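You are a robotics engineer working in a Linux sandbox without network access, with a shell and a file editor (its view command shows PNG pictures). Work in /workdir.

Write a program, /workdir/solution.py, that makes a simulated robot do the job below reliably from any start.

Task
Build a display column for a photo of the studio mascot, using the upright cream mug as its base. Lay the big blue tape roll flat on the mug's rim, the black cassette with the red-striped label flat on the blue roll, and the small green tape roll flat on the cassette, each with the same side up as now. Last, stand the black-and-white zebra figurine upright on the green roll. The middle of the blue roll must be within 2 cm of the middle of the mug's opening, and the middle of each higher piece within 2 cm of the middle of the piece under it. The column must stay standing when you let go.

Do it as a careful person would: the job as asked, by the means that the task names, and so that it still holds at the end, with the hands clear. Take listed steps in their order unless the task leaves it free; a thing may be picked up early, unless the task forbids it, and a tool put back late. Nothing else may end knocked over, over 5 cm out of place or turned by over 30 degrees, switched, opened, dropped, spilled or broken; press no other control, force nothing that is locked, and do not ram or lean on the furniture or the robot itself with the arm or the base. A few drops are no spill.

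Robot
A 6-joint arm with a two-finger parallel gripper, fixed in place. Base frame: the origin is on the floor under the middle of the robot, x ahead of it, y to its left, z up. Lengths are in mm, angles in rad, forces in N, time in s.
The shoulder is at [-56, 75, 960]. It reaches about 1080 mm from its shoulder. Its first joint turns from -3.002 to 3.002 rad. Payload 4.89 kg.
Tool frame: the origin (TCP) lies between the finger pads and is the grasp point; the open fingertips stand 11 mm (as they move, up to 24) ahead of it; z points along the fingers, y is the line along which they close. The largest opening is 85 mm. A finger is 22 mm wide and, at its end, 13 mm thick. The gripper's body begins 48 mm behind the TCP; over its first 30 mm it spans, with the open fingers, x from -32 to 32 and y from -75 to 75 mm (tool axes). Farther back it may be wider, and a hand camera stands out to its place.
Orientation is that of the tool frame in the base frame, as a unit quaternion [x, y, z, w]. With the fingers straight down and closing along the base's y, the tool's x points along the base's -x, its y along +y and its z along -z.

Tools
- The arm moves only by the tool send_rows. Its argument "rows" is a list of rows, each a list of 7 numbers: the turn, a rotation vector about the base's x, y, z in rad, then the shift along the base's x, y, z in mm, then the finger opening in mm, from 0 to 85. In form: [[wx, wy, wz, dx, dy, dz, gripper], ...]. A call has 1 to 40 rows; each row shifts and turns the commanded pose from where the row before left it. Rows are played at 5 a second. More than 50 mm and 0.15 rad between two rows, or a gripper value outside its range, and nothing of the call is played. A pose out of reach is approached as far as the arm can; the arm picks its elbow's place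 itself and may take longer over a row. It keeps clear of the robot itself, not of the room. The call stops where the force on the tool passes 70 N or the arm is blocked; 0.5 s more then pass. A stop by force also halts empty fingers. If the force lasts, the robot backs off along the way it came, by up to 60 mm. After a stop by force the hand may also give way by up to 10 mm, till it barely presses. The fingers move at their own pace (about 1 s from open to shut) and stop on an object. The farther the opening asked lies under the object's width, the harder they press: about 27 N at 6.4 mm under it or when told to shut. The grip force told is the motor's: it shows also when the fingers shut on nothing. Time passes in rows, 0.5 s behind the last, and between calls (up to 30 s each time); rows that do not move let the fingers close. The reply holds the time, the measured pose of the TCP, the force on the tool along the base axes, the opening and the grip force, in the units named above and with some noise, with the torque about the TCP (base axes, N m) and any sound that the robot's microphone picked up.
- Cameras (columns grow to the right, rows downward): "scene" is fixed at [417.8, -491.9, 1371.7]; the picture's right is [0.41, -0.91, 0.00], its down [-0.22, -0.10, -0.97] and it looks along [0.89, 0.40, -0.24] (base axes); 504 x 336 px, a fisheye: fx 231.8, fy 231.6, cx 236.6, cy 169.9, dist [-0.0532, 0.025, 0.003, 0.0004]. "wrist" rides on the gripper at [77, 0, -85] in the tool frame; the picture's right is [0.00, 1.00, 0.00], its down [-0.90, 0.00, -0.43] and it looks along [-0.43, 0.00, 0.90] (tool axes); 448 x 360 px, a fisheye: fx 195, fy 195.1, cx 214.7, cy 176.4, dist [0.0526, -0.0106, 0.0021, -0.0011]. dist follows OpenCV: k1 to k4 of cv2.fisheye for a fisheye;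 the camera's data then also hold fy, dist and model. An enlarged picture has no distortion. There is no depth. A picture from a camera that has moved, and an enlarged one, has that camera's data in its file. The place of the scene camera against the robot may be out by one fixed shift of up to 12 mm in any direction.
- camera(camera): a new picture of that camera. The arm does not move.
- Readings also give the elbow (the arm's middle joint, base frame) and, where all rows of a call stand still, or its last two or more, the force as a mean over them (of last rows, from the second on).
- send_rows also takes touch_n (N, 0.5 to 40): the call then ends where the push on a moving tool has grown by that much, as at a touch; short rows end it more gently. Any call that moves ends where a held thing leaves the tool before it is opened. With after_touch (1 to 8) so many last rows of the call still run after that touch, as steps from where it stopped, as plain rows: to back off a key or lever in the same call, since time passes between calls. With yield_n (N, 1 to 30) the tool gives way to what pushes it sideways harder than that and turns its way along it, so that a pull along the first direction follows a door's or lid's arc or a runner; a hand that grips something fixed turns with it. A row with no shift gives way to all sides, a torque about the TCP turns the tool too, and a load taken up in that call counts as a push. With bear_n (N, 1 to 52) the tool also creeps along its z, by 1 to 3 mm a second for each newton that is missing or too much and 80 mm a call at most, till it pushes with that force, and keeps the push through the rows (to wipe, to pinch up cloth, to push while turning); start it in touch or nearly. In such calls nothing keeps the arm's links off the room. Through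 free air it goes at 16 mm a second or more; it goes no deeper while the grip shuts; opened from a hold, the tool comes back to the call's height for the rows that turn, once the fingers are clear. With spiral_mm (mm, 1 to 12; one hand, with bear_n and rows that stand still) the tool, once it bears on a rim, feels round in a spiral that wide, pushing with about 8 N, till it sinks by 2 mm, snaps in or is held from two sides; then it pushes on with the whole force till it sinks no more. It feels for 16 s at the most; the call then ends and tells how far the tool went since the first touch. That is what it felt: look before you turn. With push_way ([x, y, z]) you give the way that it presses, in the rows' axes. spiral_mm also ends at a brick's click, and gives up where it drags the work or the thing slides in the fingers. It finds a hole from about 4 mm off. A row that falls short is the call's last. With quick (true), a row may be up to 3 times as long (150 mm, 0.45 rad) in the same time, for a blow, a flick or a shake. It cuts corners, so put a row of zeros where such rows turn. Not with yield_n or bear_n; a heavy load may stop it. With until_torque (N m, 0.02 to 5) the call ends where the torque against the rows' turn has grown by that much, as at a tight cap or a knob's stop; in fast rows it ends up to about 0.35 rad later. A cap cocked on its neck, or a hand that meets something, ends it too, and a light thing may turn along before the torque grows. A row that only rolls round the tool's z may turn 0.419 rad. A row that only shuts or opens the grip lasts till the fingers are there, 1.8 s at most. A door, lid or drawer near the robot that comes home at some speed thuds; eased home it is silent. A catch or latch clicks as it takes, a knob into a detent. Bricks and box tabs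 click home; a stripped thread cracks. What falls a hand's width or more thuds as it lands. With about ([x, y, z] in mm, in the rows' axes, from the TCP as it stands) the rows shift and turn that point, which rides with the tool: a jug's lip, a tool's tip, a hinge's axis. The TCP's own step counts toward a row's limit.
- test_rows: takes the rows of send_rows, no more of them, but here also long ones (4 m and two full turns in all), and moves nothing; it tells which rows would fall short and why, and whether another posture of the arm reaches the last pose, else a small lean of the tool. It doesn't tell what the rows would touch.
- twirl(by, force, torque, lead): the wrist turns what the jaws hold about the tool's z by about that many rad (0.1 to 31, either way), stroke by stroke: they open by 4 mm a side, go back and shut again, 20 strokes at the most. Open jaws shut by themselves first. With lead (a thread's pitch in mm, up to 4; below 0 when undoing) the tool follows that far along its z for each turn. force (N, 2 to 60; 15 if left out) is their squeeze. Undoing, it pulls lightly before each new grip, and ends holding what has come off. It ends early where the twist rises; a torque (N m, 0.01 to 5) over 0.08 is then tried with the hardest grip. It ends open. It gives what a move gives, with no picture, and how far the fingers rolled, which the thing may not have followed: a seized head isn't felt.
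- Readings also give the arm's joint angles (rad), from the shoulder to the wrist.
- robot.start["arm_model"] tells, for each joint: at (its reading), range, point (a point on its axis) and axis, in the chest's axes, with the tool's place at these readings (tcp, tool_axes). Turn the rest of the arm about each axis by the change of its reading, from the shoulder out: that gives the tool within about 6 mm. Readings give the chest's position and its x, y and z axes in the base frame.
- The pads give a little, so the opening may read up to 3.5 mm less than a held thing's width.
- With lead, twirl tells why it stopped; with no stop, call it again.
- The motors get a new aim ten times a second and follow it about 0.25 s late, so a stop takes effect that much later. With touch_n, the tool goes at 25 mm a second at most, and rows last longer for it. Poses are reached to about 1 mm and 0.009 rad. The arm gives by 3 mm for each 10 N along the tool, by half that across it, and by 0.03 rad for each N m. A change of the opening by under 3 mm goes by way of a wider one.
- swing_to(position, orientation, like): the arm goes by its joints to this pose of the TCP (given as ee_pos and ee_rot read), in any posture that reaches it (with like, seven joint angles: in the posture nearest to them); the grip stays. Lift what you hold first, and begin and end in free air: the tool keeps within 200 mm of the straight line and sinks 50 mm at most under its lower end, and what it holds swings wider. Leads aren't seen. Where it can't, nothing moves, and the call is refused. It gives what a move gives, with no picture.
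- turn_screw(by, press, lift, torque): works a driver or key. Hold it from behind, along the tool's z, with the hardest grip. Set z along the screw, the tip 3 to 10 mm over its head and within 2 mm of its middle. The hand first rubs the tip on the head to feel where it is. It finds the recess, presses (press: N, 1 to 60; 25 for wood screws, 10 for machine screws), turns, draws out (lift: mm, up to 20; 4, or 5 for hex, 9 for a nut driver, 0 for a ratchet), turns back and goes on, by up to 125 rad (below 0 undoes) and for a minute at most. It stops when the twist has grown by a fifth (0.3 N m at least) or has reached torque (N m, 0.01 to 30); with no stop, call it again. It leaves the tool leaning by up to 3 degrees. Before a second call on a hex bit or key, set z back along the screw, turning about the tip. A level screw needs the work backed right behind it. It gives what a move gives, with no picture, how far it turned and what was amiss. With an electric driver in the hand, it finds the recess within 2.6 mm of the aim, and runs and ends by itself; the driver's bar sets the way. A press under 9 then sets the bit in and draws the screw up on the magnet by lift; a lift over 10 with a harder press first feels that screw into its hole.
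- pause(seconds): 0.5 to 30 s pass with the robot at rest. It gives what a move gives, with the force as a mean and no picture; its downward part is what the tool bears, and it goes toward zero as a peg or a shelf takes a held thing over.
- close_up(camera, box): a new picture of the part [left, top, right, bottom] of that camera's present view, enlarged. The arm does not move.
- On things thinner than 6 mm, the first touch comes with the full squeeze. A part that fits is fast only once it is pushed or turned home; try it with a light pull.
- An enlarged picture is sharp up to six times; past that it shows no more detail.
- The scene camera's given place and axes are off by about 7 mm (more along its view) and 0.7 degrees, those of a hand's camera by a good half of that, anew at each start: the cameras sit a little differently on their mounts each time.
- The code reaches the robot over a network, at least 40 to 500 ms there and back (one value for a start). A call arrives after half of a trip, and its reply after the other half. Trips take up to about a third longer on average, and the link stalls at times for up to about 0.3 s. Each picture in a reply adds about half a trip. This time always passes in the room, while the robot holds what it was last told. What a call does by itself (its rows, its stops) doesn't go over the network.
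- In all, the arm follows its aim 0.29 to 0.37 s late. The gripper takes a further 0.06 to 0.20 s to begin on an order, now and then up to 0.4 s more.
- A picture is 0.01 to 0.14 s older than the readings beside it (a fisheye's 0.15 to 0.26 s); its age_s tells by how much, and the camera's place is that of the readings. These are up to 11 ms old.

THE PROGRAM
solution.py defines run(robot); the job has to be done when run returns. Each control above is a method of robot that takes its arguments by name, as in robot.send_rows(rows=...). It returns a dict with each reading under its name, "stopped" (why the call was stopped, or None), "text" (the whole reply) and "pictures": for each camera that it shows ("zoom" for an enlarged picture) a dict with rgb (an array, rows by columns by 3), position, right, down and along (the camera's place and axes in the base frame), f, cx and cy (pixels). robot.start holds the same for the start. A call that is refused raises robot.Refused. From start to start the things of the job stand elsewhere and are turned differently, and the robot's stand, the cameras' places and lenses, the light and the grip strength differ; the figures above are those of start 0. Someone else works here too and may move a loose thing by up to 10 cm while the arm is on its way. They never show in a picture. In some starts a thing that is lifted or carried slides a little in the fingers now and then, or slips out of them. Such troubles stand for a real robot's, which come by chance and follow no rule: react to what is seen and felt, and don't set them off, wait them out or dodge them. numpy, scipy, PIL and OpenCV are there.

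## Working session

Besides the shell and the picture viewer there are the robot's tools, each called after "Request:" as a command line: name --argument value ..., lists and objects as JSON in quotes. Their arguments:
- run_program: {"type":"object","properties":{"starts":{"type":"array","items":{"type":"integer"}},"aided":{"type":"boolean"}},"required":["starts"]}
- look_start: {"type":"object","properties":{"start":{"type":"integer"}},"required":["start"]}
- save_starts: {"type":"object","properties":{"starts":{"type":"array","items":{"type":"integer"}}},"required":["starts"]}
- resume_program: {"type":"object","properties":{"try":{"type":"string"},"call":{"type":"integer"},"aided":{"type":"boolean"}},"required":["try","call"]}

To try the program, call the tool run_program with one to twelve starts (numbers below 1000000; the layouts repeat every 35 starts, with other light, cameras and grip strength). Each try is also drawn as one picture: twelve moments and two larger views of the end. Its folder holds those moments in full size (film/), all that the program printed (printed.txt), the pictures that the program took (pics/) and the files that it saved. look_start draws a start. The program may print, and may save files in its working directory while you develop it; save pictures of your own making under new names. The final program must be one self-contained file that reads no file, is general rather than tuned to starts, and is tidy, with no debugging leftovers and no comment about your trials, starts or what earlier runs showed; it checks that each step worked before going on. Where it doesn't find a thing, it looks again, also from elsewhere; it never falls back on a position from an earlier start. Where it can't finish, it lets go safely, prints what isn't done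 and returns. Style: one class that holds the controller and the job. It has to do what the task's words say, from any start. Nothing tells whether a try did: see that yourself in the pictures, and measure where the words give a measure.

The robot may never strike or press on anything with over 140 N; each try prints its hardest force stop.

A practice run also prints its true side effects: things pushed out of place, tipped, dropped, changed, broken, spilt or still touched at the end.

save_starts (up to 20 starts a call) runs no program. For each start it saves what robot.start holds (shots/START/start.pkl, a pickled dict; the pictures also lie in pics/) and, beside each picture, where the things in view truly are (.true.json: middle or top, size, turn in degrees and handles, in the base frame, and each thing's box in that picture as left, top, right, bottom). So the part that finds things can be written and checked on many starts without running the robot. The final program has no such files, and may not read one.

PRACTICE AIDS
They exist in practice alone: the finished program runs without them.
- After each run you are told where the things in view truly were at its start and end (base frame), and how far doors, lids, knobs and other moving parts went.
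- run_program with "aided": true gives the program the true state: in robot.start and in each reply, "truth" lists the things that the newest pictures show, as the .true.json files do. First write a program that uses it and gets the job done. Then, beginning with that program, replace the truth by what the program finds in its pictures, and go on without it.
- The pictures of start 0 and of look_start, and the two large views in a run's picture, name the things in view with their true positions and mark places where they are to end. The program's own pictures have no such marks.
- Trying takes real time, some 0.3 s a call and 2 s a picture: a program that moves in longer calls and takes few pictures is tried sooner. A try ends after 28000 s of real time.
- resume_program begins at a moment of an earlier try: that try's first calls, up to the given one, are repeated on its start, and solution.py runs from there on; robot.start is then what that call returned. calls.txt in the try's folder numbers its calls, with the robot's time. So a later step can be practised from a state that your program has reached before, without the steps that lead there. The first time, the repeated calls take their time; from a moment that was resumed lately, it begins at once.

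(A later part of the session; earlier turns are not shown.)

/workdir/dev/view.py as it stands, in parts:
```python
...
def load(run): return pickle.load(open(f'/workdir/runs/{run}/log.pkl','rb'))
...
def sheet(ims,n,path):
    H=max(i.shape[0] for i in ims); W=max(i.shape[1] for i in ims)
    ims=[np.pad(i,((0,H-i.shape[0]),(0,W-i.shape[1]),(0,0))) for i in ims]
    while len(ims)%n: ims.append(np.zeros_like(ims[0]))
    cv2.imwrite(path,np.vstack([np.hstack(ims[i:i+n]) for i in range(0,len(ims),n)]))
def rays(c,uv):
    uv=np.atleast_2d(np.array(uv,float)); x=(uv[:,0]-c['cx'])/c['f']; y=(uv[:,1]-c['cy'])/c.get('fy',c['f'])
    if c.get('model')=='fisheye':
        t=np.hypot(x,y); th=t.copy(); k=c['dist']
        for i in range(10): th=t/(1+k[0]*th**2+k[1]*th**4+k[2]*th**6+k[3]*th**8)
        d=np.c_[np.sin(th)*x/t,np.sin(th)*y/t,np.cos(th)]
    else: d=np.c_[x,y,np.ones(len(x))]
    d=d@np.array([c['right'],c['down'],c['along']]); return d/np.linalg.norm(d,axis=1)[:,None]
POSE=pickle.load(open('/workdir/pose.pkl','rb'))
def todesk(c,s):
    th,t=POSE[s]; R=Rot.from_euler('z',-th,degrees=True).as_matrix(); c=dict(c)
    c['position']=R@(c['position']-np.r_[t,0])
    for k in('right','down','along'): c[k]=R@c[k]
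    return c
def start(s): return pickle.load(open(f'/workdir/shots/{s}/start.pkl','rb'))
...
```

View /workdir/pics/a.png

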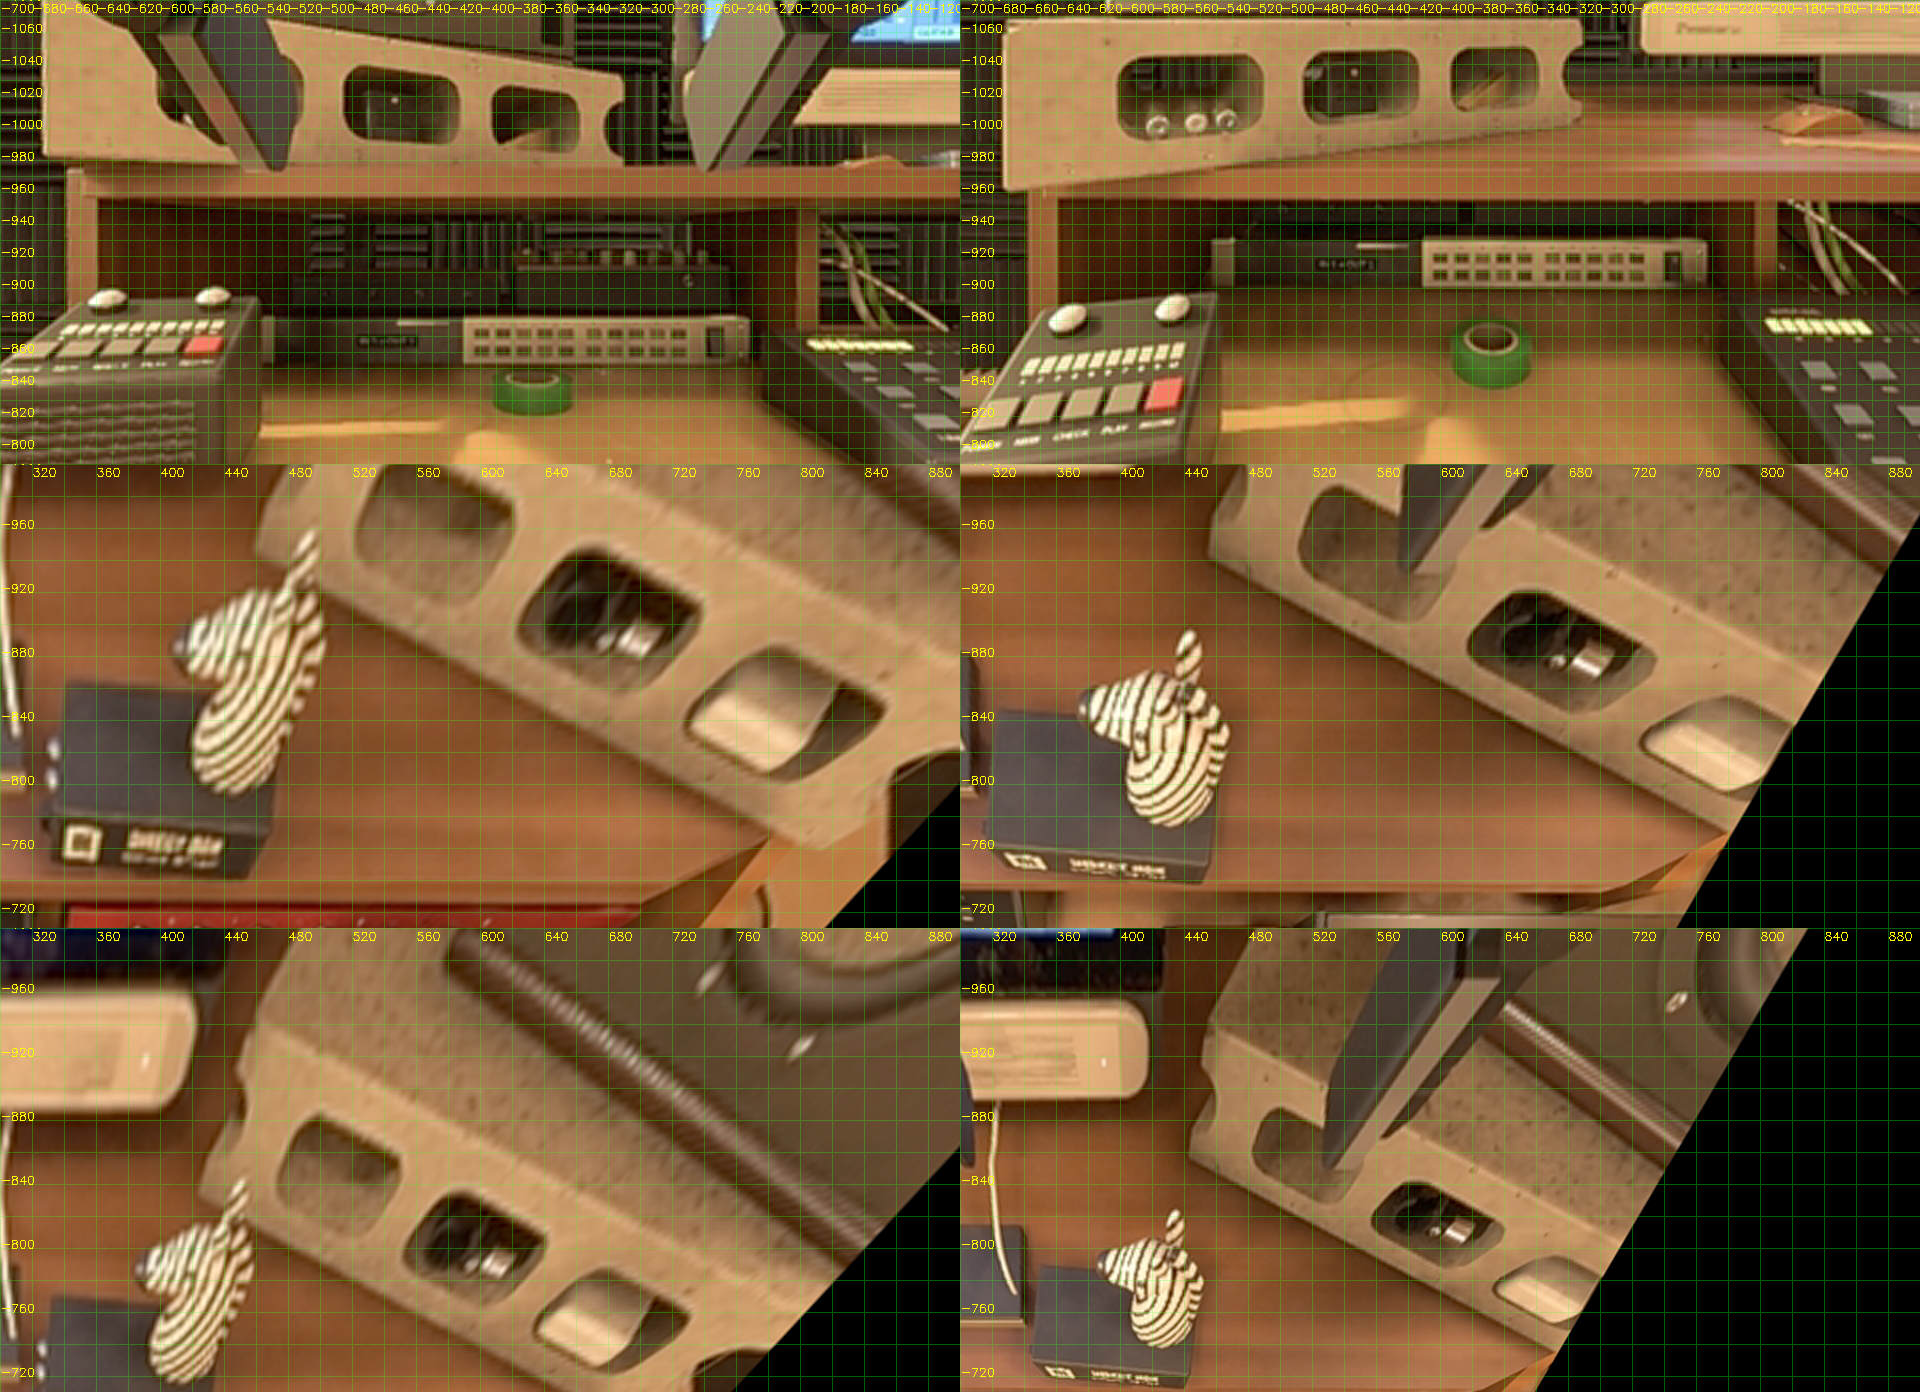

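```bash
cd /workdir/dev; cat > a.py <<'E'
from view import *
def fk(m,q):
    T=np.eye(4)
    for p,a,q0,qi in zip(m['point'],m['axis'],m['at'],q):
        R=Rot.from_rotvec(np.array(a)*(qi-q0)).as_matrix(); M=np.eye(4); M[:3,:3]=R; M[:3,3]=p-R@p; T=T@M
    return T[:3,:3]@m['tcp']+T[:3,3]+[0,0,960], T[:3,:3]@np.array(m['tool_axes']).T
for run in ['006_start0','007_start2']:
    L=load(run); m=L[0][1]['arm_model']; E=[]
    for t,r in L:
        if 'joint angles' in r:
            p,R=fk(m,r['joint angles']); E.append(np.r_[p-r['ee_pos'],np.degrees((Rot.from_matrix(R)*Rot.from_quat(r['ee_rot']).inv()).as_rotvec())])
    print(np.round(np.abs(E).max(0),2),np.round(np.mean(E,0),2))
for s in (0,1,2,3,20):
    m=start(s)['arm_model']; P=np.array(m['point']); n=np.array(m['axis'][1])
    fl=lambda v:np.linalg.norm(v-n*(v@n))
    print(P[0],[(round((P[i]-P[0])@n,1)) for i in(1,3,4,5,6)],fl(P[3]-P[1]),fl(P[4]-P[3]),fl(P[5]-P[4]),P[6]-P[5],m['tcp']-P[6])
L=load('006_start0')
for i,(t,r) in enumerate(L):
    if r.get('pictures') and t.endswith('_f'):
        c=r['pictures']['wrist']; e=L[i-1][1]; R=Rot.from_quat(e['ee_rot']).as_matrix()
        print(t,np.round(R.T@(c['position']-e['ee_pos']),2),np.round(R.T@c['along'],4),np.round(R.T@c['right'],4))
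E
python3 a.py
```

```text
[0.61 0.7  1.24 0.16 0.14 0.15] [-0.07  0.01 -0.32  0.01  0.    0.03]
[0.75 1.11 1.05 0.14 0.13 0.14] [ 0.01  0.18  0.03 -0.02 -0.    0.  ]
[60.  0.  0.] [np.float64(138.0), np.float64(7.0), np.float64(7.0), np.float64(134.0), np.float64(134.0)] 425.0194137368404 392.01455324638823 0.06435864217309312 [  54.4   83.9 -100. ] [   0.     0.  -142.1]
[60.  0.  0.] [np.float64(138.1), np.float64(7.0), np.float64(7.0), np.float64(134.0), np.float64(134.0)] 424.9705962729491 391.97022696414655 0.0763870369247084 [ -7.1 -99.9 -99.8] [   0.    -0.3 -142. ]
[60.  0.  0.] [np.float64(138.0), np.float64(7.0), np.float64(7.0), np.float64(134.0), np.float64(134.0)] 424.99857697157717 391.97582763433456 0.011657510610494373 [ 77.6 -63.1 -99.9] [ 0.000e+00 -1.000e-01 -1.421e+02]
[60.  0.  0.] [np.float64(138.0), np.float64(7.0), np.float64(7.0), np.float64(134.0), np.float64(134.1)] 425.0021858373586 392.0047560671478 0.022841549732336187 [  99.8    6.6 -100. ] [   0.    0. -142.]
[60.  0.  0.] [np.float64(138.0), np.float64(7.0), np.float64(7.0), np.float64(134.0), np.float64(134.0)] 424.9890542150491 392.04384843365443 0.012361610611279057 [ 94.8 -32.6 -99.8] [ 2.00e-01 -1.00e-01 -1.42e+02]
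a_f [ 77.3   0.  -85.4] [-4.303e-01 -5.000e-04  9.028e-01] [-0.0013  1.      0.    ]
b_f [ 76.85  -0.11 -85.36] [-4.310e-01 -3.000e-04  9.024e-01] [4.e-04 1.e+00 5.e-04]
c_f [ 7.652e+01 -7.000e-02 -8.515e+01] [-0.4304 -0.0012  0.9027] [-1.9e-03  1.0e+00  5.0e-04]
d_f [ 7.593e+01  4.000e-02 -8.542e+01] [-4.300e-01 -6.000e-04  9.028e-01] [-8.e-04  1.e+00  3.e-04]
e_f [ 75.76   0.34 -85.06] [-4.297e-01 -8.000e-04  9.030e-01] [-8.e-04  1.e+00  5.e-04]
f_f [ 76.33   0.   -85.32] [-0.4297 -0.001   0.903 ] [-6.e-04  1.e+00  8.e-04]
g_f [ 76.68   0.1  -85.24] [-4.300e-01 -6.000e-04  9.028e-01] [-5.e-04  1.e+00  4.e-04]
h_f [ 7.652e+01  3.000e-02 -8.511e+01] [-0.4302 -0.      0.9028] [5.e-04 1.e+00 2.e-04]
i_f [ 76.19  -0.13 -85.57] [-4.300e-01 -4.000e-04  9.028e-01] [2.e-04 1.e+00 8.e-04]Traceback (most recent call last):
  File "/workdir/dev/a.py", line 20, in <module>
    c=r['pictures']['wrist']; e=L[i-1][1]; R=Rot.from_quat(e['ee_rot']).as_matrix()
                                                           ~^^^^^^^^^^
KeyError: 'ee_rot'
```

```bash
cd /workdir/dev; cat > a.py <<'E'
from view import *
print([tuple(np.round(Rot.from_quat(start(s)['ee_rot']).as_matrix().T@(start(s)['pictures']['wrist']['position']-start(s)['ee_pos']),1).tolist()) for s in range(35)])
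def B(x0,x1,y0,y1,z0,z1): return ((x0+x1)/2,(y0+y1)/2,x1-x0,y1-y0,0,z0,z1)
BOX={'floor':B(-2000,1300,-2500,2000,-10,0),'wall':B(1250,1300,-2500,1300,0,2500),'desk':B(450,1150,-950,650,770,800),'piano':B(400,700,-880,330,660,745),'shelf':B(740,1120,-800,650,953,972),
'supL':B(745,1120,632,650,800,953),'supM':B(820,1120,135,165,800,953),'rack':B(950,1120,145,630,800,930),'preamp':B(785,1120,-780,-330,800,953),
'rec':(688,583,104,100,-78,800,896),'iface':(731,112,164,170,-91,800,860),'ctrl':B(640,860,-325,15,800,905),'kbd':B(522,637,-400,22,800,817),'ball':B(490,735,-535,-435,800,855),
'blockL':(892,519,397,260,-62,972,1064),'spkL':(937,520,330,246,-68,1064,1304),'spkL2':(903,529,382,220,-64,1304,1519),
'screen':B(895,950,-424,228,1025,1470),'di':(777,-390,124,76,-95,972,1013),'small':B(780,1060,-315,155,972,1005),
'blockR':(957,-686,397,260,62,972,1064),'spkR':(990,-760,330,246,58,1064,1304),'spkR2':(960,-760,382,220,60,1304,1519),
'synth':B(570,760,-1000,-555,800,885),'keys':B(455,570,-1000,-555,800,850),'side':B(-900,450,-1600,-1000,720,750)}
def cast(o,d):
    best=np.full(len(d),1e9); idx=np.full(len(d),-1)
    for k,(cx,cy,lx,ly,a,z0,z1) in enumerate(BOX.values()):
        R=Rot.from_euler('z',a,degrees=True).as_matrix(); oo=(o-[cx,cy,(z0+z1)/2])@R; dd=d@R+1e-9; h=np.array([lx,ly,z1-z0])/2
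        t1=(-h-oo)/dd;t2=(h-oo)/dd; tn=np.minimum(t1,t2).max(1); tf=np.maximum(t1,t2).min(1)
        m=(tn<tf)&(tn>0)&(tn<best); best[m]=tn[m]; idx[m]=k
    return idx
cols={k:[] for k in BOX}; ims=[]
cams=[todesk(start(s)['pictures'][c],s) for s in POSE for c in('wrist','scene')]
pal=np.random.RandomState(1).randint(0,255,(len(BOX)+1,3)).astype(np.uint8)
for i,c in enumerate(cams):
    H,W=c['rgb'].shape[:2]; v,u=np.mgrid[:H,:W]; idx=cast(c['position'],rays(c,np.c_[u.ravel()+1e-3,v.ravel()])).reshape(H,W)
    ok=np.hypot(u-c['cx'],v-c['cy'])<215
    if H==360: ok&=v<205
    for k,n in enumerate(BOX):
        m=ok&(idx==k)
        if m.sum()>100: cols[n].append(c['rgb'][m].mean(0))
    if i in(8,12,26,37,38,46,49,53):
        im=c['rgb'][...,::-1].copy(); e=cv2.Canny(pal[idx],10,10)>0; im[e]=(0,255,0); ims.append(im)
for n,v in cols.items(): print(n,len(v),np.round(np.median(v,0)) if v else None)
sheet(ims,4,'../pics/a.png')
E
python3 a.py
```

```text
[(77.1, 0.0, -85.4), (76.9, -0.3, -85.3), (75.5, 0.0, -82.7), (77.1, -0.1, -85.1), (76.8, 0.2, -85.5), (76.8, 0.1, -85.1), (76.7, 0.1, -85.5), (76.8, 0.1, -85.4), (76.9, 0.1, -85.3), (76.7, 0.1, -85.4), (76.9, -0.2, -85.0), (77.1, 0.0, -85.3), (77.0, -0.3, -85.1), (76.7, 0.1, -85.3), (76.6, 0.2, -85.6), (76.7, 0.3, -85.5), (76.7, 0.1, -85.4), (76.8, 0.1, -85.6), (76.8, 0.4, -85.5), (76.6, -0.3, -85.3), (76.9, 0.0, -85.5), (76.8, -0.2, -85.2), (77.0, 0.2, -85.2), (77.1, 0.1, -85.3), (76.6, 0.1, -85.1), (76.4, -0.2, -85.3), (76.7, -0.1, -85.4), (76.9, -0.2, -85.2), (76.5, 0.1, -85.6), (76.7, 0.1, -85.4), (76.8, -0.1, -85.5), (76.4, 0.2, -85.8), (76.9, 0.1, -85.3), (77.1, 0.5, -85.3), (76.7, 0.2, -85.1)]
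floor 65 [114.  66.  36.]
wall 27 [57. 34. 19.]
desk 64 [167. 103.  57.]
piano 62 [144.  89.  50.]
shelf 56 [128.  69.  37.]
supL 18 [68. 34. 15.]
supM 11 [96. 46. 21.]
rack 11 [105.  60.  29.]
preamp 28 [114.  39.  21.]
rec 40 [106.  70.  43.]
iface 55 [71. 46. 29.]
ctrl 53 [56. 32. 19.]
kbd 53 [205. 159. 114.]
ball 35 [64. 41. 26.]
blockL 33 [144.  92.  55.]
spkL 25 [77. 51. 28.]
spkL2 20 [81. 48. 27.]
screen 34 [115. 122. 143.]
di 29 [96. 65. 45.]
small 44 [112.  68.  45.]
blockR 23 [129.  84.  49.]
spkR 17 [77. 49. 29.]
spkR2 10 [100.  62.  34.]
synth 28 [90. 45. 23.]
keys 28 [147. 110.  74.]
side 15 [187. 111.  56.]
```

View /workdir/pics/a.png

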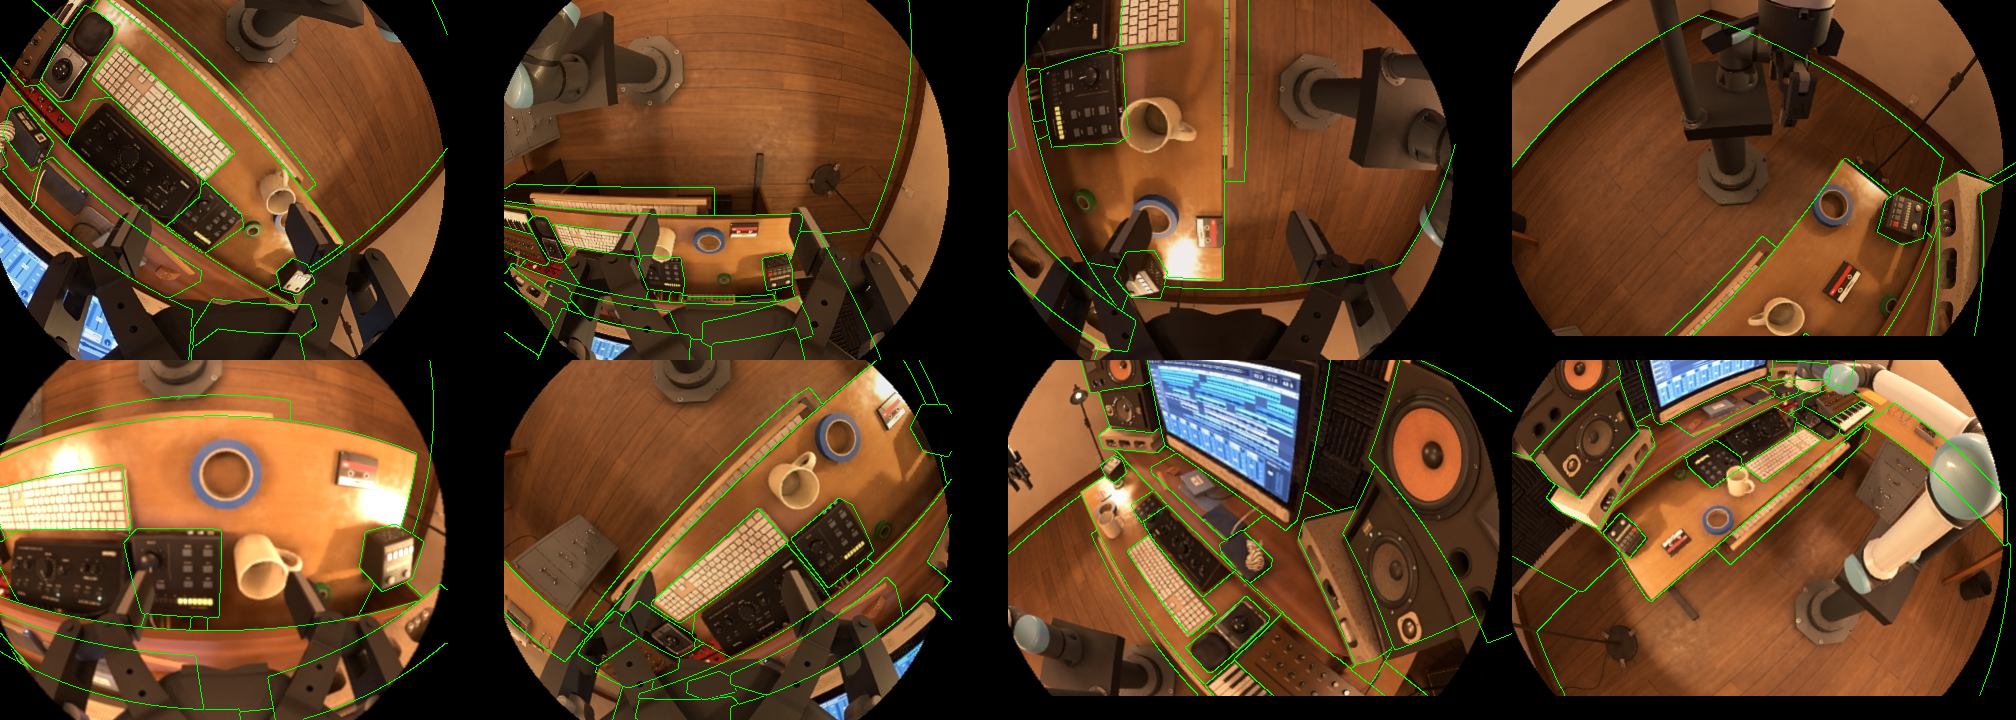

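```bash
mkdir -p /workdir/src; cd /workdir/src; cat > 00_head.py <<'E'
"""Builds the mascot column: blue roll, cassette, green roll and zebra, stacked on the mug.

The hand camera finds the desk and the things on it. Every move is checked beforehand against a box
model of the furniture, every piece is measured again in the fingers, set down by touch and looked at.
Lengths are in mm and angles in rad. Poses are 4 x 4 matrices in the base frame.
"""
import cv2
import numpy as np
from scipy.optimize import least_squares
from scipy.spatial.transform import Rotation

UP = np.array([0.0, 0.0, 1.0])
DESK_TOP = 800.0
SHELF_FRONT = 290.0

# The furniture in the desk's own frame (origin under its front left corner, x to the back, y to the left):
# middle x, y, length, width, turn in degrees, foot, top, colour.
FURNITURE = {
    "floor": (-800, -900, 3300, 4500, 0, -10, 0, (114, 66, 36)),
    "wall": (825, -1250, 50, 3800, 0, 0, 2500, (57, 34, 19)),
    "desk": (350, -800, 700, 1600, 0, 770, 800, (175, 108, 58)),
    "piano": (110, -930, 280, 1210, 0, 660, 745, (170, 110, 65)),
    "shelf": (480, -725, 380, 1450, 0, 953, 972, (128, 69, 37)),
    "left post": (482, -9, 375, 18, 0, 800, 953, (68, 34, 15)),
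    "middle post": (520, -500, 300, 30, 0, 800, 953, (96, 46, 21)),
    "rack": (585, -262, 170, 485, 0, 800, 930, (90, 55, 29)),
    "preamps": (502, -1205, 335, 450, 0, 800, 953, (114, 39, 21)),
    "recorder": (238, -67, 104, 100, -78, 800, 896, (85, 58, 38)),
    "interface": (281, -538, 164, 170, -91, 800, 860, (65, 43, 28)),
    "controller": (300, -805, 220, 340, 0, 800, 905, (56, 32, 19)),
    "keyboard": (130, -839, 115, 422, 0, 800, 817, (215, 168, 122)),
    "trackball": (162, -1135, 245, 100, 0, 800, 858, (64, 41, 26)),
    "synth": (215, -1428, 190, 445, 0, 800, 885, (90, 45, 23)),
    "synth keys": (62, -1428, 115, 445, 0, 800, 850, (147, 110, 74)),
    "left block": (442, -131, 397, 260, -62, 972, 1064, (144, 92, 55)),
    "left speaker": (487, -130, 330, 246, -68, 1064, 1304, (70, 46, 26)),
    "left top speaker": (453, -121, 382, 220, -64, 1304, 1519, (81, 48, 27)),
    "right block": (507, -1336, 397, 260, 62, 972, 1064, (129, 84, 49)),
    "right speaker": (540, -1410, 330, 246, 58, 1064, 1304, (70, 46, 26)),
    "right top speaker": (505, -1400, 390, 230, 60, 1304, 1519, (81, 48, 27)),
    "screen": (472, -748, 55, 652, 0, 1025, 1470, (115, 125, 150)),
    "shelf clutter": (470, -730, 280, 470, 0, 972, 1005, (112, 68, 45)),
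    "direct box": (327, -1040, 124, 76, -95, 972, 1013, (70, 50, 38)),
    "side table": (-675, -1950, 1350, 600, 0, 720, 750, (187, 111, 56)),
    "lamp shade": (240, 490, 150, 280, 0, 1170, 1360, (130, 85, 55)),
    "lamp pole": (260, 583, 40, 40, 0, 0, 1300, (100, 60, 35)),
}

# The arm: upper arm, forearm, the wrist's offset beside the arm's plane, wrist link, wrist to TCP.
UPPER_ARM, FOREARM, WRIST_SIDE, WRIST_LINK, HAND_LENGTH = 425.0, 392.0, 134.0, 100.0, 242.1


class ColumnBuilder:
    def __init__(self, robot):
        self.robot = robot
        self.reading = robot.start
        model = robot.start["arm_model"]
        self.base = np.add(model["point"][0], robot.start["chest position"])
        self.limits = np.delete(model["range"], 2, axis=0)
        self.mount = np.linalg.inv(self.tool()) @ self.camera_pose(robot.start["pictures"]["wrist"])
        self.mount_error = np.zeros(6)
        self.grip = 85.0
        self.desk = None
        self.places = {}
        self.held = None
        self.random = np.random.default_rng(0)
E
cat > 10_geometry.py <<'E'

    # ---- Geometry

    @staticmethod
    def frame(position, turn=0.0):
        """A level pose, turned about the vertical."""
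        c, s = np.cos(turn), np.sin(turn)
        return np.array([[c, -s, 0, position[0]], [s, c, 0, position[1]], [0, 0, 1, position[2]], [0, 0, 0, 1.0]])

    @staticmethod
    def turn_of(pose):
        return np.arctan2(pose[1, 0], pose[0, 0])

    @staticmethod
    def apply(pose, points):
        return np.asarray(points) @ np.swapaxes(pose[..., :3, :3], -1, -2) + (
            pose[..., :3, 3] if pose.ndim == 2 else pose[..., None, :3, 3])

    @staticmethod
    def nudge(six):
        """The pose for a shift and a rotation vector."""
        pose = np.eye(4)
        pose[:3, :3], pose[:3, 3] = Rotation.from_rotvec(six[3:]).as_matrix(), six[:3]
        return pose

    @staticmethod
    def shifted(pose, by):
        pose = pose.copy()
        pose[..., :3, 3] += by
        return pose

    @staticmethod
    def hand_pose(position, heading, tilt):
        """Fingers down, leaning by tilt towards heading; they close along a level line across that heading."""
        heading, tilt = np.broadcast_arrays(heading, tilt)
        pose = np.zeros(heading.shape + (4, 4))
        pose[..., :3, 1] = np.stack([-np.sin(heading), np.cos(heading), 0 * tilt], -1)
        pose[..., :3, 2] = np.stack([np.sin(tilt) * np.cos(heading), np.sin(tilt) * np.sin(heading), -np.cos(tilt)], -1)
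        pose[..., :3, 0] = np.cross(pose[..., :3, 1], pose[..., :3, 2])
        pose[..., :3, 3], pose[..., 3, 3] = position, 1
        return pose

    def tool(self):
        pose = np.eye(4)
        pose[:3, :3], pose[:3, 3] = Rotation.from_quat(self.reading["ee_rot"]).as_matrix(), self.reading["ee_pos"]
        return pose

    def joints(self):
        return np.delete(self.reading["joint angles"], 2)

    def on_desk(self, points):
        """Base-frame points in the desk's frame."""
        return self.apply(np.linalg.inv(self.desk), points)

    # ---- The arm's shape and its clearance

    def forward(self, joints):
        """Tool poses and the centres of balls that cover the arm, for an array of joint angles."""
        swing, lift, bend, pitch, side, roll = np.moveaxis(joints, -1, 0)[..., None]
        ahead = np.concatenate([np.cos(swing), np.sin(swing), 0 * swing], -1)
        beside = np.cross(UP, ahead)
        elbow = self.base + UPPER_ARM * (np.sin(lift) * ahead + np.cos(lift) * UP)
        wrist = elbow + FOREARM * (np.sin(lift + bend) * ahead + np.cos(lift + bend) * UP)
        lean = lift + bend - pitch
        link = np.cos(lean) * ahead - np.sin(lean) * UP
        z = np.sin(side) * np.cross(link, -beside) + np.cos(side) * beside
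        x = -np.cos(roll) * link - np.sin(roll) * np.cross(z, link)
        knuckle = wrist + WRIST_SIDE * beside
        root = knuckle + WRIST_LINK * link
        pose = np.zeros(joints.shape[:-1] + (4, 4))
        pose[..., :3, :] = np.stack([x, np.cross(z, x), z, root + HAND_LENGTH * z], -1)
        pose[..., 3, 3] = 1
        balls = [(self.base + 138 * beside + k * (elbow - self.base), 68) for k in np.linspace(0, 1, 7)]
        balls += [(elbow + k * beside, 68) for k in (0, 70, 165)]
        balls += [(elbow + 7 * beside + k * (wrist - elbow), 46) for k in np.linspace(0.15, 1, 10)]
        balls += [(wrist + k * beside, 46) for k in (-25, 40, 70, 100)]
        balls += [(knuckle + k * link, 45) for k in (-32, 0, 33, 66)]
        balls += [(root + k * z, 43) for k in (-36, -10, 15, 40, 65, 90, 115)]
        return pose, np.stack([b[0] for b in balls], -2), np.array([b[1] for b in balls])

    def inverse(self, poses):
        """Joint angles for an array of tool poses, with the elbow up, and which poses can be reached."""
        x, z = poses[..., :3, 0], poses[..., :3, 2]
        root = poses[..., :3, 3] - HAND_LENGTH * z - self.base
        radius = np.maximum(np.hypot(root[..., 0], root[..., 1]), WRIST_SIDE)
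        swing = np.arctan2(root[..., 1], root[..., 0]) - np.arcsin(WRIST_SIDE / radius)
        ahead = np.stack([np.cos(swing), np.sin(swing), 0 * swing], -1)
        beside = np.cross(UP, ahead)
        side = np.arccos(np.clip(np.sum(z * beside, -1), -1, 1))
        link = np.cross(z, beside) / np.maximum(np.sin(side), 1e-6)[..., None]
        wrist = root - WRIST_LINK * link
        out, high = np.sum(wrist * ahead, -1), wrist[..., 2]
        cosine = (out ** 2 + high ** 2 - UPPER_ARM ** 2 - FOREARM ** 2) / (2 * UPPER_ARM * FOREARM)
        bend = np.arccos(np.clip(cosine, -1, 1))
        lift = np.arctan2(out, high) - np.arctan2(FOREARM * np.sin(bend), UPPER_ARM + FOREARM * np.cos(bend))
        pitch = lift + bend - np.arctan2(-link[..., 2], np.sum(link * ahead, -1))
        roll = np.arctan2(-np.sum(x * np.cross(z, link), -1), -np.sum(x * link, -1))
        joints = np.stack([swing, lift, bend, pitch, side, roll], -1)
        within = np.all((joints > self.limits[:, 0] + 0.04) & (joints < self.limits[:, 1] - 0.04), -1)
        return joints, within & (np.sin(side) > 0.35) & (radius > 230)

    @staticmethod
    def tip_length(opening):
        """How far the fingertips stand ahead of the TCP."""
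        return np.sqrt(57.15 ** 2 - (opening / 2 - 5.1) ** 2) - 32.6

    def hand_parts(self, opening, spacing=10):
        """Points on the surface of each part of the hand, in the tool's frame."""
        def box(*spans):
            axes = [np.linspace(low, high, int(abs(high - low) / spacing) + 2) for low, high in spans]
            grid = np.stack(np.meshgrid(*axes, indexing="ij"), -1).reshape(-1, 3)
            return grid[np.any(np.isclose(grid[..., None], spans), axis=(1, 2))]

        half, tip = opening / 2, self.tip_length(opening)
        link = box((-20, 20), (-7, 7), (0, 1))
        link = np.concatenate([link * [1, 1, 0] + [0, 13 + k * (half - 8), -81 + k * (tip + 44)]
                               for k in np.linspace(0, 1, 6)])
        side = [box((-11, 11), (half, half + 7.5), (tip - 37, tip)),
                box((-11, 11), (half + 7.5, half + 13), (tip - 37, tip - 5)),
                box((-11, 11), (half, half + 30), (tip - 56, tip - 37)),
                box((-11, 11), (58, 75), (-96, -30)), link]
        camera = self.apply(self.mount, box((-17, 17), (-15, 15), (-30, 0)))
        return side + [part * [1, -1, 1] for part in side] + [
            box((-22, 22), (-42, 42), (-100, -46)), box((-59, -35), (-18, 18), (-123, -86)),
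            box((38, 75), (-8, 8), (-128, -105)), camera]

    def obstacles(self, without=()):
        """Upright prisms with rounded corners: pose, half sizes, corner radius."""
        found = [(self.desk @ self.frame([x, y, (foot + top) / 2], np.radians(turn)),
                  np.array([length, width, top - foot]) / 2, 0.0)
                 for name, (x, y, length, width, turn, foot, top, _) in FURNITURE.items() if name not in without]
        for name, pose in self.places.items():
            if name not in without:
                found += [(pose @ self.frame(middle), np.array(half, float), radius)
                          for middle, half, radius in SOLIDS[name]]
        return found

    def gap(self, points, radii, obstacles, enough):
        """For each set of balls, the smallest distance to an obstacle; no more than enough."""
        middle = (points.min(-2) + points.max(-2)) / 2
        bound = (np.linalg.norm(points - middle[:, None], axis=-1) + radii).max(-1)
        smallest = np.full(len(points), float(enough))

        def distance(at, pose, half, radius):
            local = np.abs((at - pose[:3, 3]) @ pose[:3, :3]) - half
            flat = np.hypot(np.maximum(local[..., 0], 0), np.maximum(local[..., 1], 0)) - radius
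            flat += np.minimum(np.maximum(local[..., 0], local[..., 1]), 0)
            return (np.hypot(np.maximum(flat, 0), np.maximum(local[..., 2], 0))
                    + np.minimum(np.maximum(flat, local[..., 2]), 0))

        for obstacle in obstacles:
            near = distance(middle, *obstacle) - bound < smallest
            if near.any():
                smallest[near] = np.minimum(smallest[near], (distance(points[near], *obstacle) - radii).min(-1))
        return smallest

    def clearance(self, joints, opening=None, without=(), enough=40, spacing=10):
        """Room around the arm, the hand and what it holds, for each row of joint angles."""
        poses, balls, radii = self.forward(joints)
        hand = self.hand_parts(self.grip if opening is None else opening, spacing)
        if self.held:
            hand.append(self.apply(self.held[1], self.outline(self.held[0])))
        arm = self.gap(balls, radii, self.obstacles(), enough)
        return np.minimum(arm, self.gap(self.apply(poses, np.concatenate(hand)), 0, self.obstacles(without), enough))

    @staticmethod
    def outline(name):
        """Points around a thing's solids, in its own frame."""
        angles = np.linspace(0, 2 * np.pi, 24, endpoint=False) + 0.1
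        round_ = np.stack([np.cos(angles), np.sin(angles), 0 * angles], -1)
        return np.concatenate([middle + np.sign(round_) * half + radius * round_ + level * half[2] * UP
                               for middle, half, radius in SOLIDS[name] for level in (-1, 1)])
E
cat > 20_motion.py <<'E'

    # ---- Moving

    def send(self, poses, settle=2, **options):
        """Leads the tool from where it is through poses, a row each. Returns why it was stopped, if it was."""
        poses = [self.tool(), *poses]
        rows = [[*Rotation.from_matrix(b[:3, :3] @ a[:3, :3].T).as_rotvec().tolist(),
                 *(b - a)[:3, 3].tolist(), self.grip] for a, b in zip(poses, poses[1:])]
        rows += [[0, 0, 0, 0, 0, 0, self.grip]] * settle
        for first in range(0, len(rows), 40):
            self.reading = self.robot.send_rows(rows=rows[first:first + 40], **options)
            if self.reading["stopped"]:
                break
        return self.reading["stopped"]

    @staticmethod
    def line(start, end, step):
        """Poses along the straight way from start (left out) to end."""
        turn = Rotation.from_matrix(end[:3, :3] @ start[:3, :3].T).as_rotvec()
        count = int(max(np.linalg.norm((end - start)[:3, 3]) / step, np.linalg.norm(turn) * 300 / step)) + 1
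        shares = np.linspace(0, 1, count + 1)[1:]
        poses = start + shares[:, None, None] * (end - start)
        poses[:, :3, :3] = Rotation.from_rotvec(shares[:, None] * turn).as_matrix() @ start[:3, :3]
        return poses

    def slide(self, pose, step=15, exact=False, **options):
        """A straight move; if exact, what is missed is made up for."""
        stopped = self.send(self.line(self.tool(), pose, step), **options)
        for _ in range(3 if exact else 0):
            if stopped or np.linalg.norm((pose - self.tool())[:3, 3]) < 0.7:
                break
            stopped = self.send(self.line(self.tool(), pose, step), **options)
        return stopped

    def set_grip(self, opening):
        self.grip = float(opening)
        self.send([], settle=3)

    def joint_line(self, start, end, step):
        """Joint angles from start (left out) to end, about step mm apart at the tool."""
        poses = self.forward(np.linspace(start, end, 33))[0]
        shift = np.linalg.norm(np.diff(poses[:, :3, 3], axis=0), axis=1)
        turn = Rotation.from_matrix(poses[1:, :3, :3] @ np.swapaxes(poses[:-1, :3, :3], 1, 2)).magnitude()
        count = int(32 * max(shift.max(), 270 * turn.max()) / step) + 1
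        return np.linspace(start, end, count + 1)[1:]

    def route(self, start, goal, margin):
        """Joint-space waypoints from start to goal that keep the margin, or what the two ends allow near them."""
        ends = np.array([start, goal])
        end_poses = self.forward(ends)[0]
        end_room = self.clearance(ends, spacing=16) - 2

        def free(a, b):
            way = self.joint_line(a, b, 14)
            poses, balls, _ = self.forward(way)
            apart = np.linalg.norm(poses[:, None, :3, 3] - end_poses[:, :3, 3], axis=-1)
            needed = np.minimum(margin, (end_room + 0.15 * apart).min(1))
            off_column = np.linalg.norm(poses[:, :2, 3] - self.base[:2], axis=1).min() > 290
            return off_column and np.all(self.clearance(way, spacing=16) >= needed)

        if free(start, goal):
            return [goal]
        for spread in (1, 2, 3):
            shares = self.random.uniform(-0.1, 1.1, (300, 1)).clip(0, 1)
            poses = self.forward(start + shares * (goal - start))[0]
            offsets = self.random.uniform([-90, -50, -10], [10, 50, 90], (300, 3)) * spread
            vias, reached = self.inverse(self.shifted(poses, offsets @ self.desk[:3, :3].T))
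            vias = vias[reached]
            vias = vias[self.clearance(vias, spacing=16) >= margin]
            weights = np.array([6, 5, 3, 2, 2, 1])
            length = lambda a, b: np.linalg.norm((a - b) * weights, axis=-1)
            vias = vias[np.argsort(length(vias, start) + length(vias, goal))][::2][:40]
            from_start, to_goal = [], []
            for via in vias:
                first, second = free(start, via), free(via, goal)
                if first and second:
                    return [via, goal]
                from_start += [via] * first
                to_goal += [via] * second
            pairs = sorted(((a, b) for a in from_start for b in to_goal),
                           key=lambda p: length(start, p[0]) + length(*p) + length(p[1], goal))
            for a, b in pairs[:30]:
                if free(a, b):
                    return [a, b, goal]
        return None

    def travel(self, pose, margin=28, step=36):
        """Goes through free air to a pose. Returns why it did not get there, if it did not."""
        goal, reached = self.inverse(pose)
        waypoints = self.route(self.joints(), goal, margin) if reached else None
        if waypoints is None:
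            return "no free way"
        waypoints = [self.joints(), *waypoints]
        way = np.concatenate([self.joint_line(a, b, step) for a, b in zip(waypoints, waypoints[1:])])
        return self.send(self.forward(way)[0], settle=3)
E
cat > 30_camera.py <<'E'

    # ---- Pictures

    @staticmethod
    def camera_pose(picture):
        pose = np.eye(4)
        pose[:3] = np.column_stack([picture[key] for key in ("right", "down", "along", "position")])
        return pose

    def eye(self, picture, mount_error=None):
        """Where the hand camera truly was for a picture."""
        return self.camera_pose(picture) @ self.nudge(self.mount_error if mount_error is None else mount_error)

    @staticmethod
    def lens(picture, seen):
        """Pixels of points given in the camera's frame."""
        flat, depth = seen[..., :2], seen[..., 2:]
        if picture.get("model") == "fisheye":
            radius = np.linalg.norm(flat, axis=-1, keepdims=True) + 1e-9
            angle = np.arctan2(radius, depth)
            flat = flat / radius * angle * np.polyval([*picture["dist"][::-1], 1], angle ** 2)
        else:
            flat = flat / np.maximum(depth, 1e-3)
        return flat * [picture["f"], picture.get("fy", picture["f"])] + [picture["cx"], picture["cy"]]

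    def project(self, picture, points, mount_error=None):
        return self.lens(picture, self.apply(np.linalg.inv(self.eye(picture, mount_error)), points))

    @staticmethod
    def sample(image, pixels):
        flat = np.clip(pixels, -50, 2000).astype(np.float32).reshape(len(pixels), -1, 2)
        return cv2.remap(image, flat, None, cv2.INTER_LINEAR).reshape(pixels.shape[:-1] + image.shape[2:])

    def prepare(self, picture):
        """Adds a picture's colours as floats and a mask of what is neither the hand nor the lens's rim."""
        height, width = picture["rgb"].shape[:2]
        clear = np.ones((height, width), np.float32)
        if picture.get("model") == "fisheye":
            rows, columns = np.indices((height, width))
            clear[np.hypot(columns - picture["cx"], rows - picture["cy"]) > 1.13 * picture["f"]] = 0
        to_camera = np.linalg.inv(self.mount @ self.nudge(self.mount_error))
        for part in self.hand_parts(np.clip(self.reading["opening"], 0, 85))[:11]:
            seen = self.apply(to_camera, part)
            pixels = np.clip(self.lens(picture, seen[seen[:, 2] > 8]), -5000, 5000)
            cv2.fillConvexPoly(clear, cv2.convexHull(pixels.astype(np.int32)), 0)
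        grow = 2 * int(picture["f"] * 0.015) + 1
        return dict(picture, colour=picture["rgb"].astype(np.float32), clear=cv2.erode(clear, np.ones((grow, grow))))

    def look(self):
        return self.prepare(self.robot.camera(camera="wrist")["pictures"]["wrist"])

    def look_closely(self, points):
        """An enlarged picture that holds the points."""
        wide = self.robot.start["pictures"]["wrist"]
        eye = self.tool() @ self.mount @ self.nudge(self.mount_error)
        pixels = self.lens(wide, self.apply(np.linalg.inv(eye), points))
        size = np.array(wide["rgb"].shape[1::-1])
        half = np.clip(np.ptp(pixels, axis=0).max() / 2 + 4, 36, 150)
        middle = np.clip((pixels.min(0) + pixels.max(0)) / 2, half, size - half)
        box = np.concatenate([middle - half, middle + half]).round().astype(int).tolist()
        return self.prepare(self.robot.close_up(camera="wrist", box=box)["pictures"]["zoom"])

    # ---- Finding the desk

    @staticmethod
    def tones(colour):
        """Brightness and warmth, on scales that the light's strength and cast only shift."""
        log = np.log(np.asarray(colour, np.float32) + 12)
        return np.stack([log.mean(-1), 1.5 * (log[..., 0] - log[..., 2])], -1)

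    def painted(self, eyes, rays):
        """The furniture's tones along rays from each of the eyes, all in the desk's frame."""
        nearest = np.full((len(eyes), len(rays)), np.inf, np.float32)
        index = np.full(nearest.shape, -1)
        for number, (x, y, length, width, turn, foot, top, _) in enumerate(FURNITURE.values()):
            axes = self.frame([0, 0, 0], np.radians(turn))[:3, :3]
            origin = ((eyes - [x, y, (foot + top) / 2]) @ axes).astype(np.float32)
            scale = (1 / (rays @ axes + 1e-7)).astype(np.float32)
            enter, leave = np.float32(0), nearest
            for axis, size in enumerate((length, width, top - foot)):
                centre, half = np.outer(-origin[:, axis], scale[:, axis]), np.abs(scale[:, axis]) * (size / 2)
                enter, leave = np.maximum(enter, centre - half), np.minimum(leave, centre + half)
            hit = enter < leave
            nearest[hit], index[hit] = enter[hit], number
        return self.tones([box[-1] for box in FURNITURE.values()] + [(170, 115, 70)])[index]

    def match_desk(self, picture, xs, ys, sectors):
        """Compares the view all round the camera with the furniture's, from each spot and at each turn."""
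        step = 2 * np.pi / sectors
        drop, around = np.meshgrid(np.arange(0.1, 1.5, max(step, 0.04)), np.arange(sectors) * step, indexing="ij")
        rays = np.stack([np.sin(drop) * np.cos(around), np.sin(drop) * np.sin(around), -np.cos(drop)], -1)
        eye = self.eye(picture)[:3, 3]
        pixels = self.project(picture, eye + rays)
        seen = self.tones(self.sample(cv2.GaussianBlur(picture["colour"], (0, 0), 0.4 * step * picture["f"]), pixels))
        weight = (self.sample(picture["clear"], pixels) * np.sin(drop))[..., None]
        weight /= weight.sum()
        seen -= np.sum(seen * weight, (0, 1))
        seen /= np.sqrt(np.sum(seen ** 2 * weight))
        spots = np.array([[x, y, eye[2]] for x in xs for y in ys])
        model = self.painted(spots, rays.reshape(-1, 3)).reshape((len(spots),) + seen.shape)

        def correlate(a, b):
            return np.fft.irfft((np.fft.rfft(a, axis=-2) * np.fft.rfft(b, axis=-2).conj()).sum(-3), sectors, axis=-2)

        spread = (correlate(weight, model ** 2) - correlate(weight, model) ** 2).sum(-1)
        score = correlate(seen * weight, model).sum(-1) / np.sqrt(np.maximum(spread, 0.01))
        spot, turn = np.unravel_index(score.argmax(), score.shape)
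        desk = self.frame(eye * [1, 1, 0], turn * step) @ self.frame(-spots[spot] * [1, 1, 0])
        return score.max(), spots[spot], desk

    def sight_desk(self, picture):
        """The desk's rough pose from one picture, and how well the picture bears it out."""
        _, spot, _ = self.match_desk(picture, np.arange(-700, 400, 40), np.arange(-1400, 500, 40), 90)
        score, _, desk = self.match_desk(picture, spot[0] + np.arange(-48, 49, 8), spot[1] + np.arange(-48, 49, 8), 360)
        return score, desk
E
cat > 01_solids.py <<'E'
E
python3 - <<'E'
s=open('00_head.py').read()
s=s.replace('''
# The arm: upper''','''
# The things as prisms in their own frames (origin in the middle of the foot): middle, half sizes, corner radius.
SOLIDS = {
    "mug": [((0, 0, 47.5), (0, 0, 47.5), 39.0), ((55, 0, 52), (12, 0, 36), 10.0)],
    "blue roll": [((0, 0, 12.5), (0, 0, 12.5), 56.0)],
    "cassette": [((0, 0, 4.5), (50, 32, 4.5), 0.0)],
    "green roll": [((0, 0, 9.5), (0, 0, 9.5), 31.0)],
    "zebra": [((0, 0, 22), (2, 0, 22), 23.0), ((12, 0, 65), (24, 2, 22), 12.0)],
}

# The arm: upper''')
open('00_head.py','w').write(s)
E
rm 01_solids.py
cat > ../dev/build.py <<'E'
import glob,sys
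def text(): return ''.join(open(f).read() for f in sorted(glob.glob('/workdir/src/*.py')))
def module():
    import types; m=types.ModuleType('sol'); open('/tmp/sol.py','w').write(text()); exec(compile(text(),'/tmp/sol.py','exec'),m.__dict__); return m
if __name__=='__main__':
    open('/workdir/solution.py','w').write(text()+''.join('\n'+open(f).read() for f in sys.argv[1:]))
E
cd ../dev; cat >> view.py <<'E'
import types
def fake(S,st):
    return S.ColumnBuilder(types.SimpleNamespace(start=st))
def truedesk(s):
    th,t=POSE[s%35]; a=np.radians(th); M=np.eye(4); M[:2,:2]=[[np.cos(a),-np.sin(a)],[np.sin(a),np.cos(a)]]; M[:2,3]=t+M[:2,:2]@[450,650]; return M
E
cat > a.py <<'E'
from view import *
import build,time
S=build.module()
L=load('006_start0'); b=fake(S,L[0][1]); E=[]
for t,r in L:
    if 'joint angles' in r:
        b.reading=r; P=b.forward(b.joints())[0]; q,ok=b.inverse(b.tool()); E.append([np.abs(P-b.tool())[:3,3].max(),np.abs(P-b.tool())[:3,:3].max(),np.abs(q-b.joints()).max()])
print(np.round(np.max(E,0),3),np.round(np.median(E,0),3))
for s in range(35):
    st=start(s); b=fake(S,st); t=time.time(); sc,D=b.sight_desk(b.prepare(st['pictures']['wrist']))
    rb=np.linalg.inv(D)[:2,3]+[450,650]
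    if s in POSE:
        X=np.linalg.inv(truedesk(s))@D; e=b.apply(X,[200,-350,0])-[200,-350,0]
        print(s,round(sc,2),np.round(e[:2]),round(np.degrees(b.turn_of(X)),1),round(time.time()-t,1))
    else: print(s,round(sc,2),'robot',rb,np.degrees(b.turn_of(D)))
E
python3 a.py
```

```text
[1.228 0.003 0.024] [0.534 0.002 0.002]
0 0.39 [-179.  256.] -58.0 4.3
1 0.38 robot [ 1083.4505238  -1076.25291078] 152.0
2 0.5 [ 1. 26.] 0.0 3.7
3 0.55 [14. 12.] -0.0 3.1
4 0.62 [35.  2.] -1.0 3.3
5 0.65 [-5. 13.] 1.0 3.6
6 0.56 [ 20. 174.] -2.0 3.2
7 0.67 [-3. -1.] 1.0 3.7
8 0.56 [ 7. -8.] 1.0 3.1
9 0.4 [-895.  149.] -103.0 4.4
10 0.57 [-3. 13.] 1.0 4.1
11 0.57 [-0. 10.] 1.0 4.4
12 0.4 robot [ 693.44325749 -135.57443758] -117.99999999999999
13 0.54 [-5. -1.] 1.0 4.5
14 0.61 [13. 10.] -1.0 4.5
15 0.63 [-0.  8.] 0.0 4.4
16 0.59 [-23.   6.] 2.0 4.6
17 0.51 [3. 2.] 1.0 3.9
18 0.64 [-1.  7.] 1.0 3.9
19 0.62 [7. 4.] 0.0 3.4
20 0.55 [ 8. -2.] -0.0 4.2
21 0.5 [4. 4.] 1.0 4.0
22 0.45 [5. 3.] 1.0 3.7
23 0.63 [2. 6.] 0.0 4.2
24 0.55 [19. -1.] -1.0 4.1
25 0.42 [-77. 624.] 11.0 3.9
26 0.64 [-26.   3.] 3.0 3.4
27 0.58 [ 1. -6.] -0.0 3.3
28 0.53 [6. 9.] -0.0 3.5
29 0.53 [-721.  997.] -134.0 3.0
30 0.7 [5. 1.] 0.0 3.2
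31 0.56 [1. 5.] -0.0 3.6
32 0.35 [-414.   52.] -90.0 3.8
33 0.43 [ 9. -4.] -0.0 3.3
34 0.64 [ 21. -19.] -2.0 3.8
```

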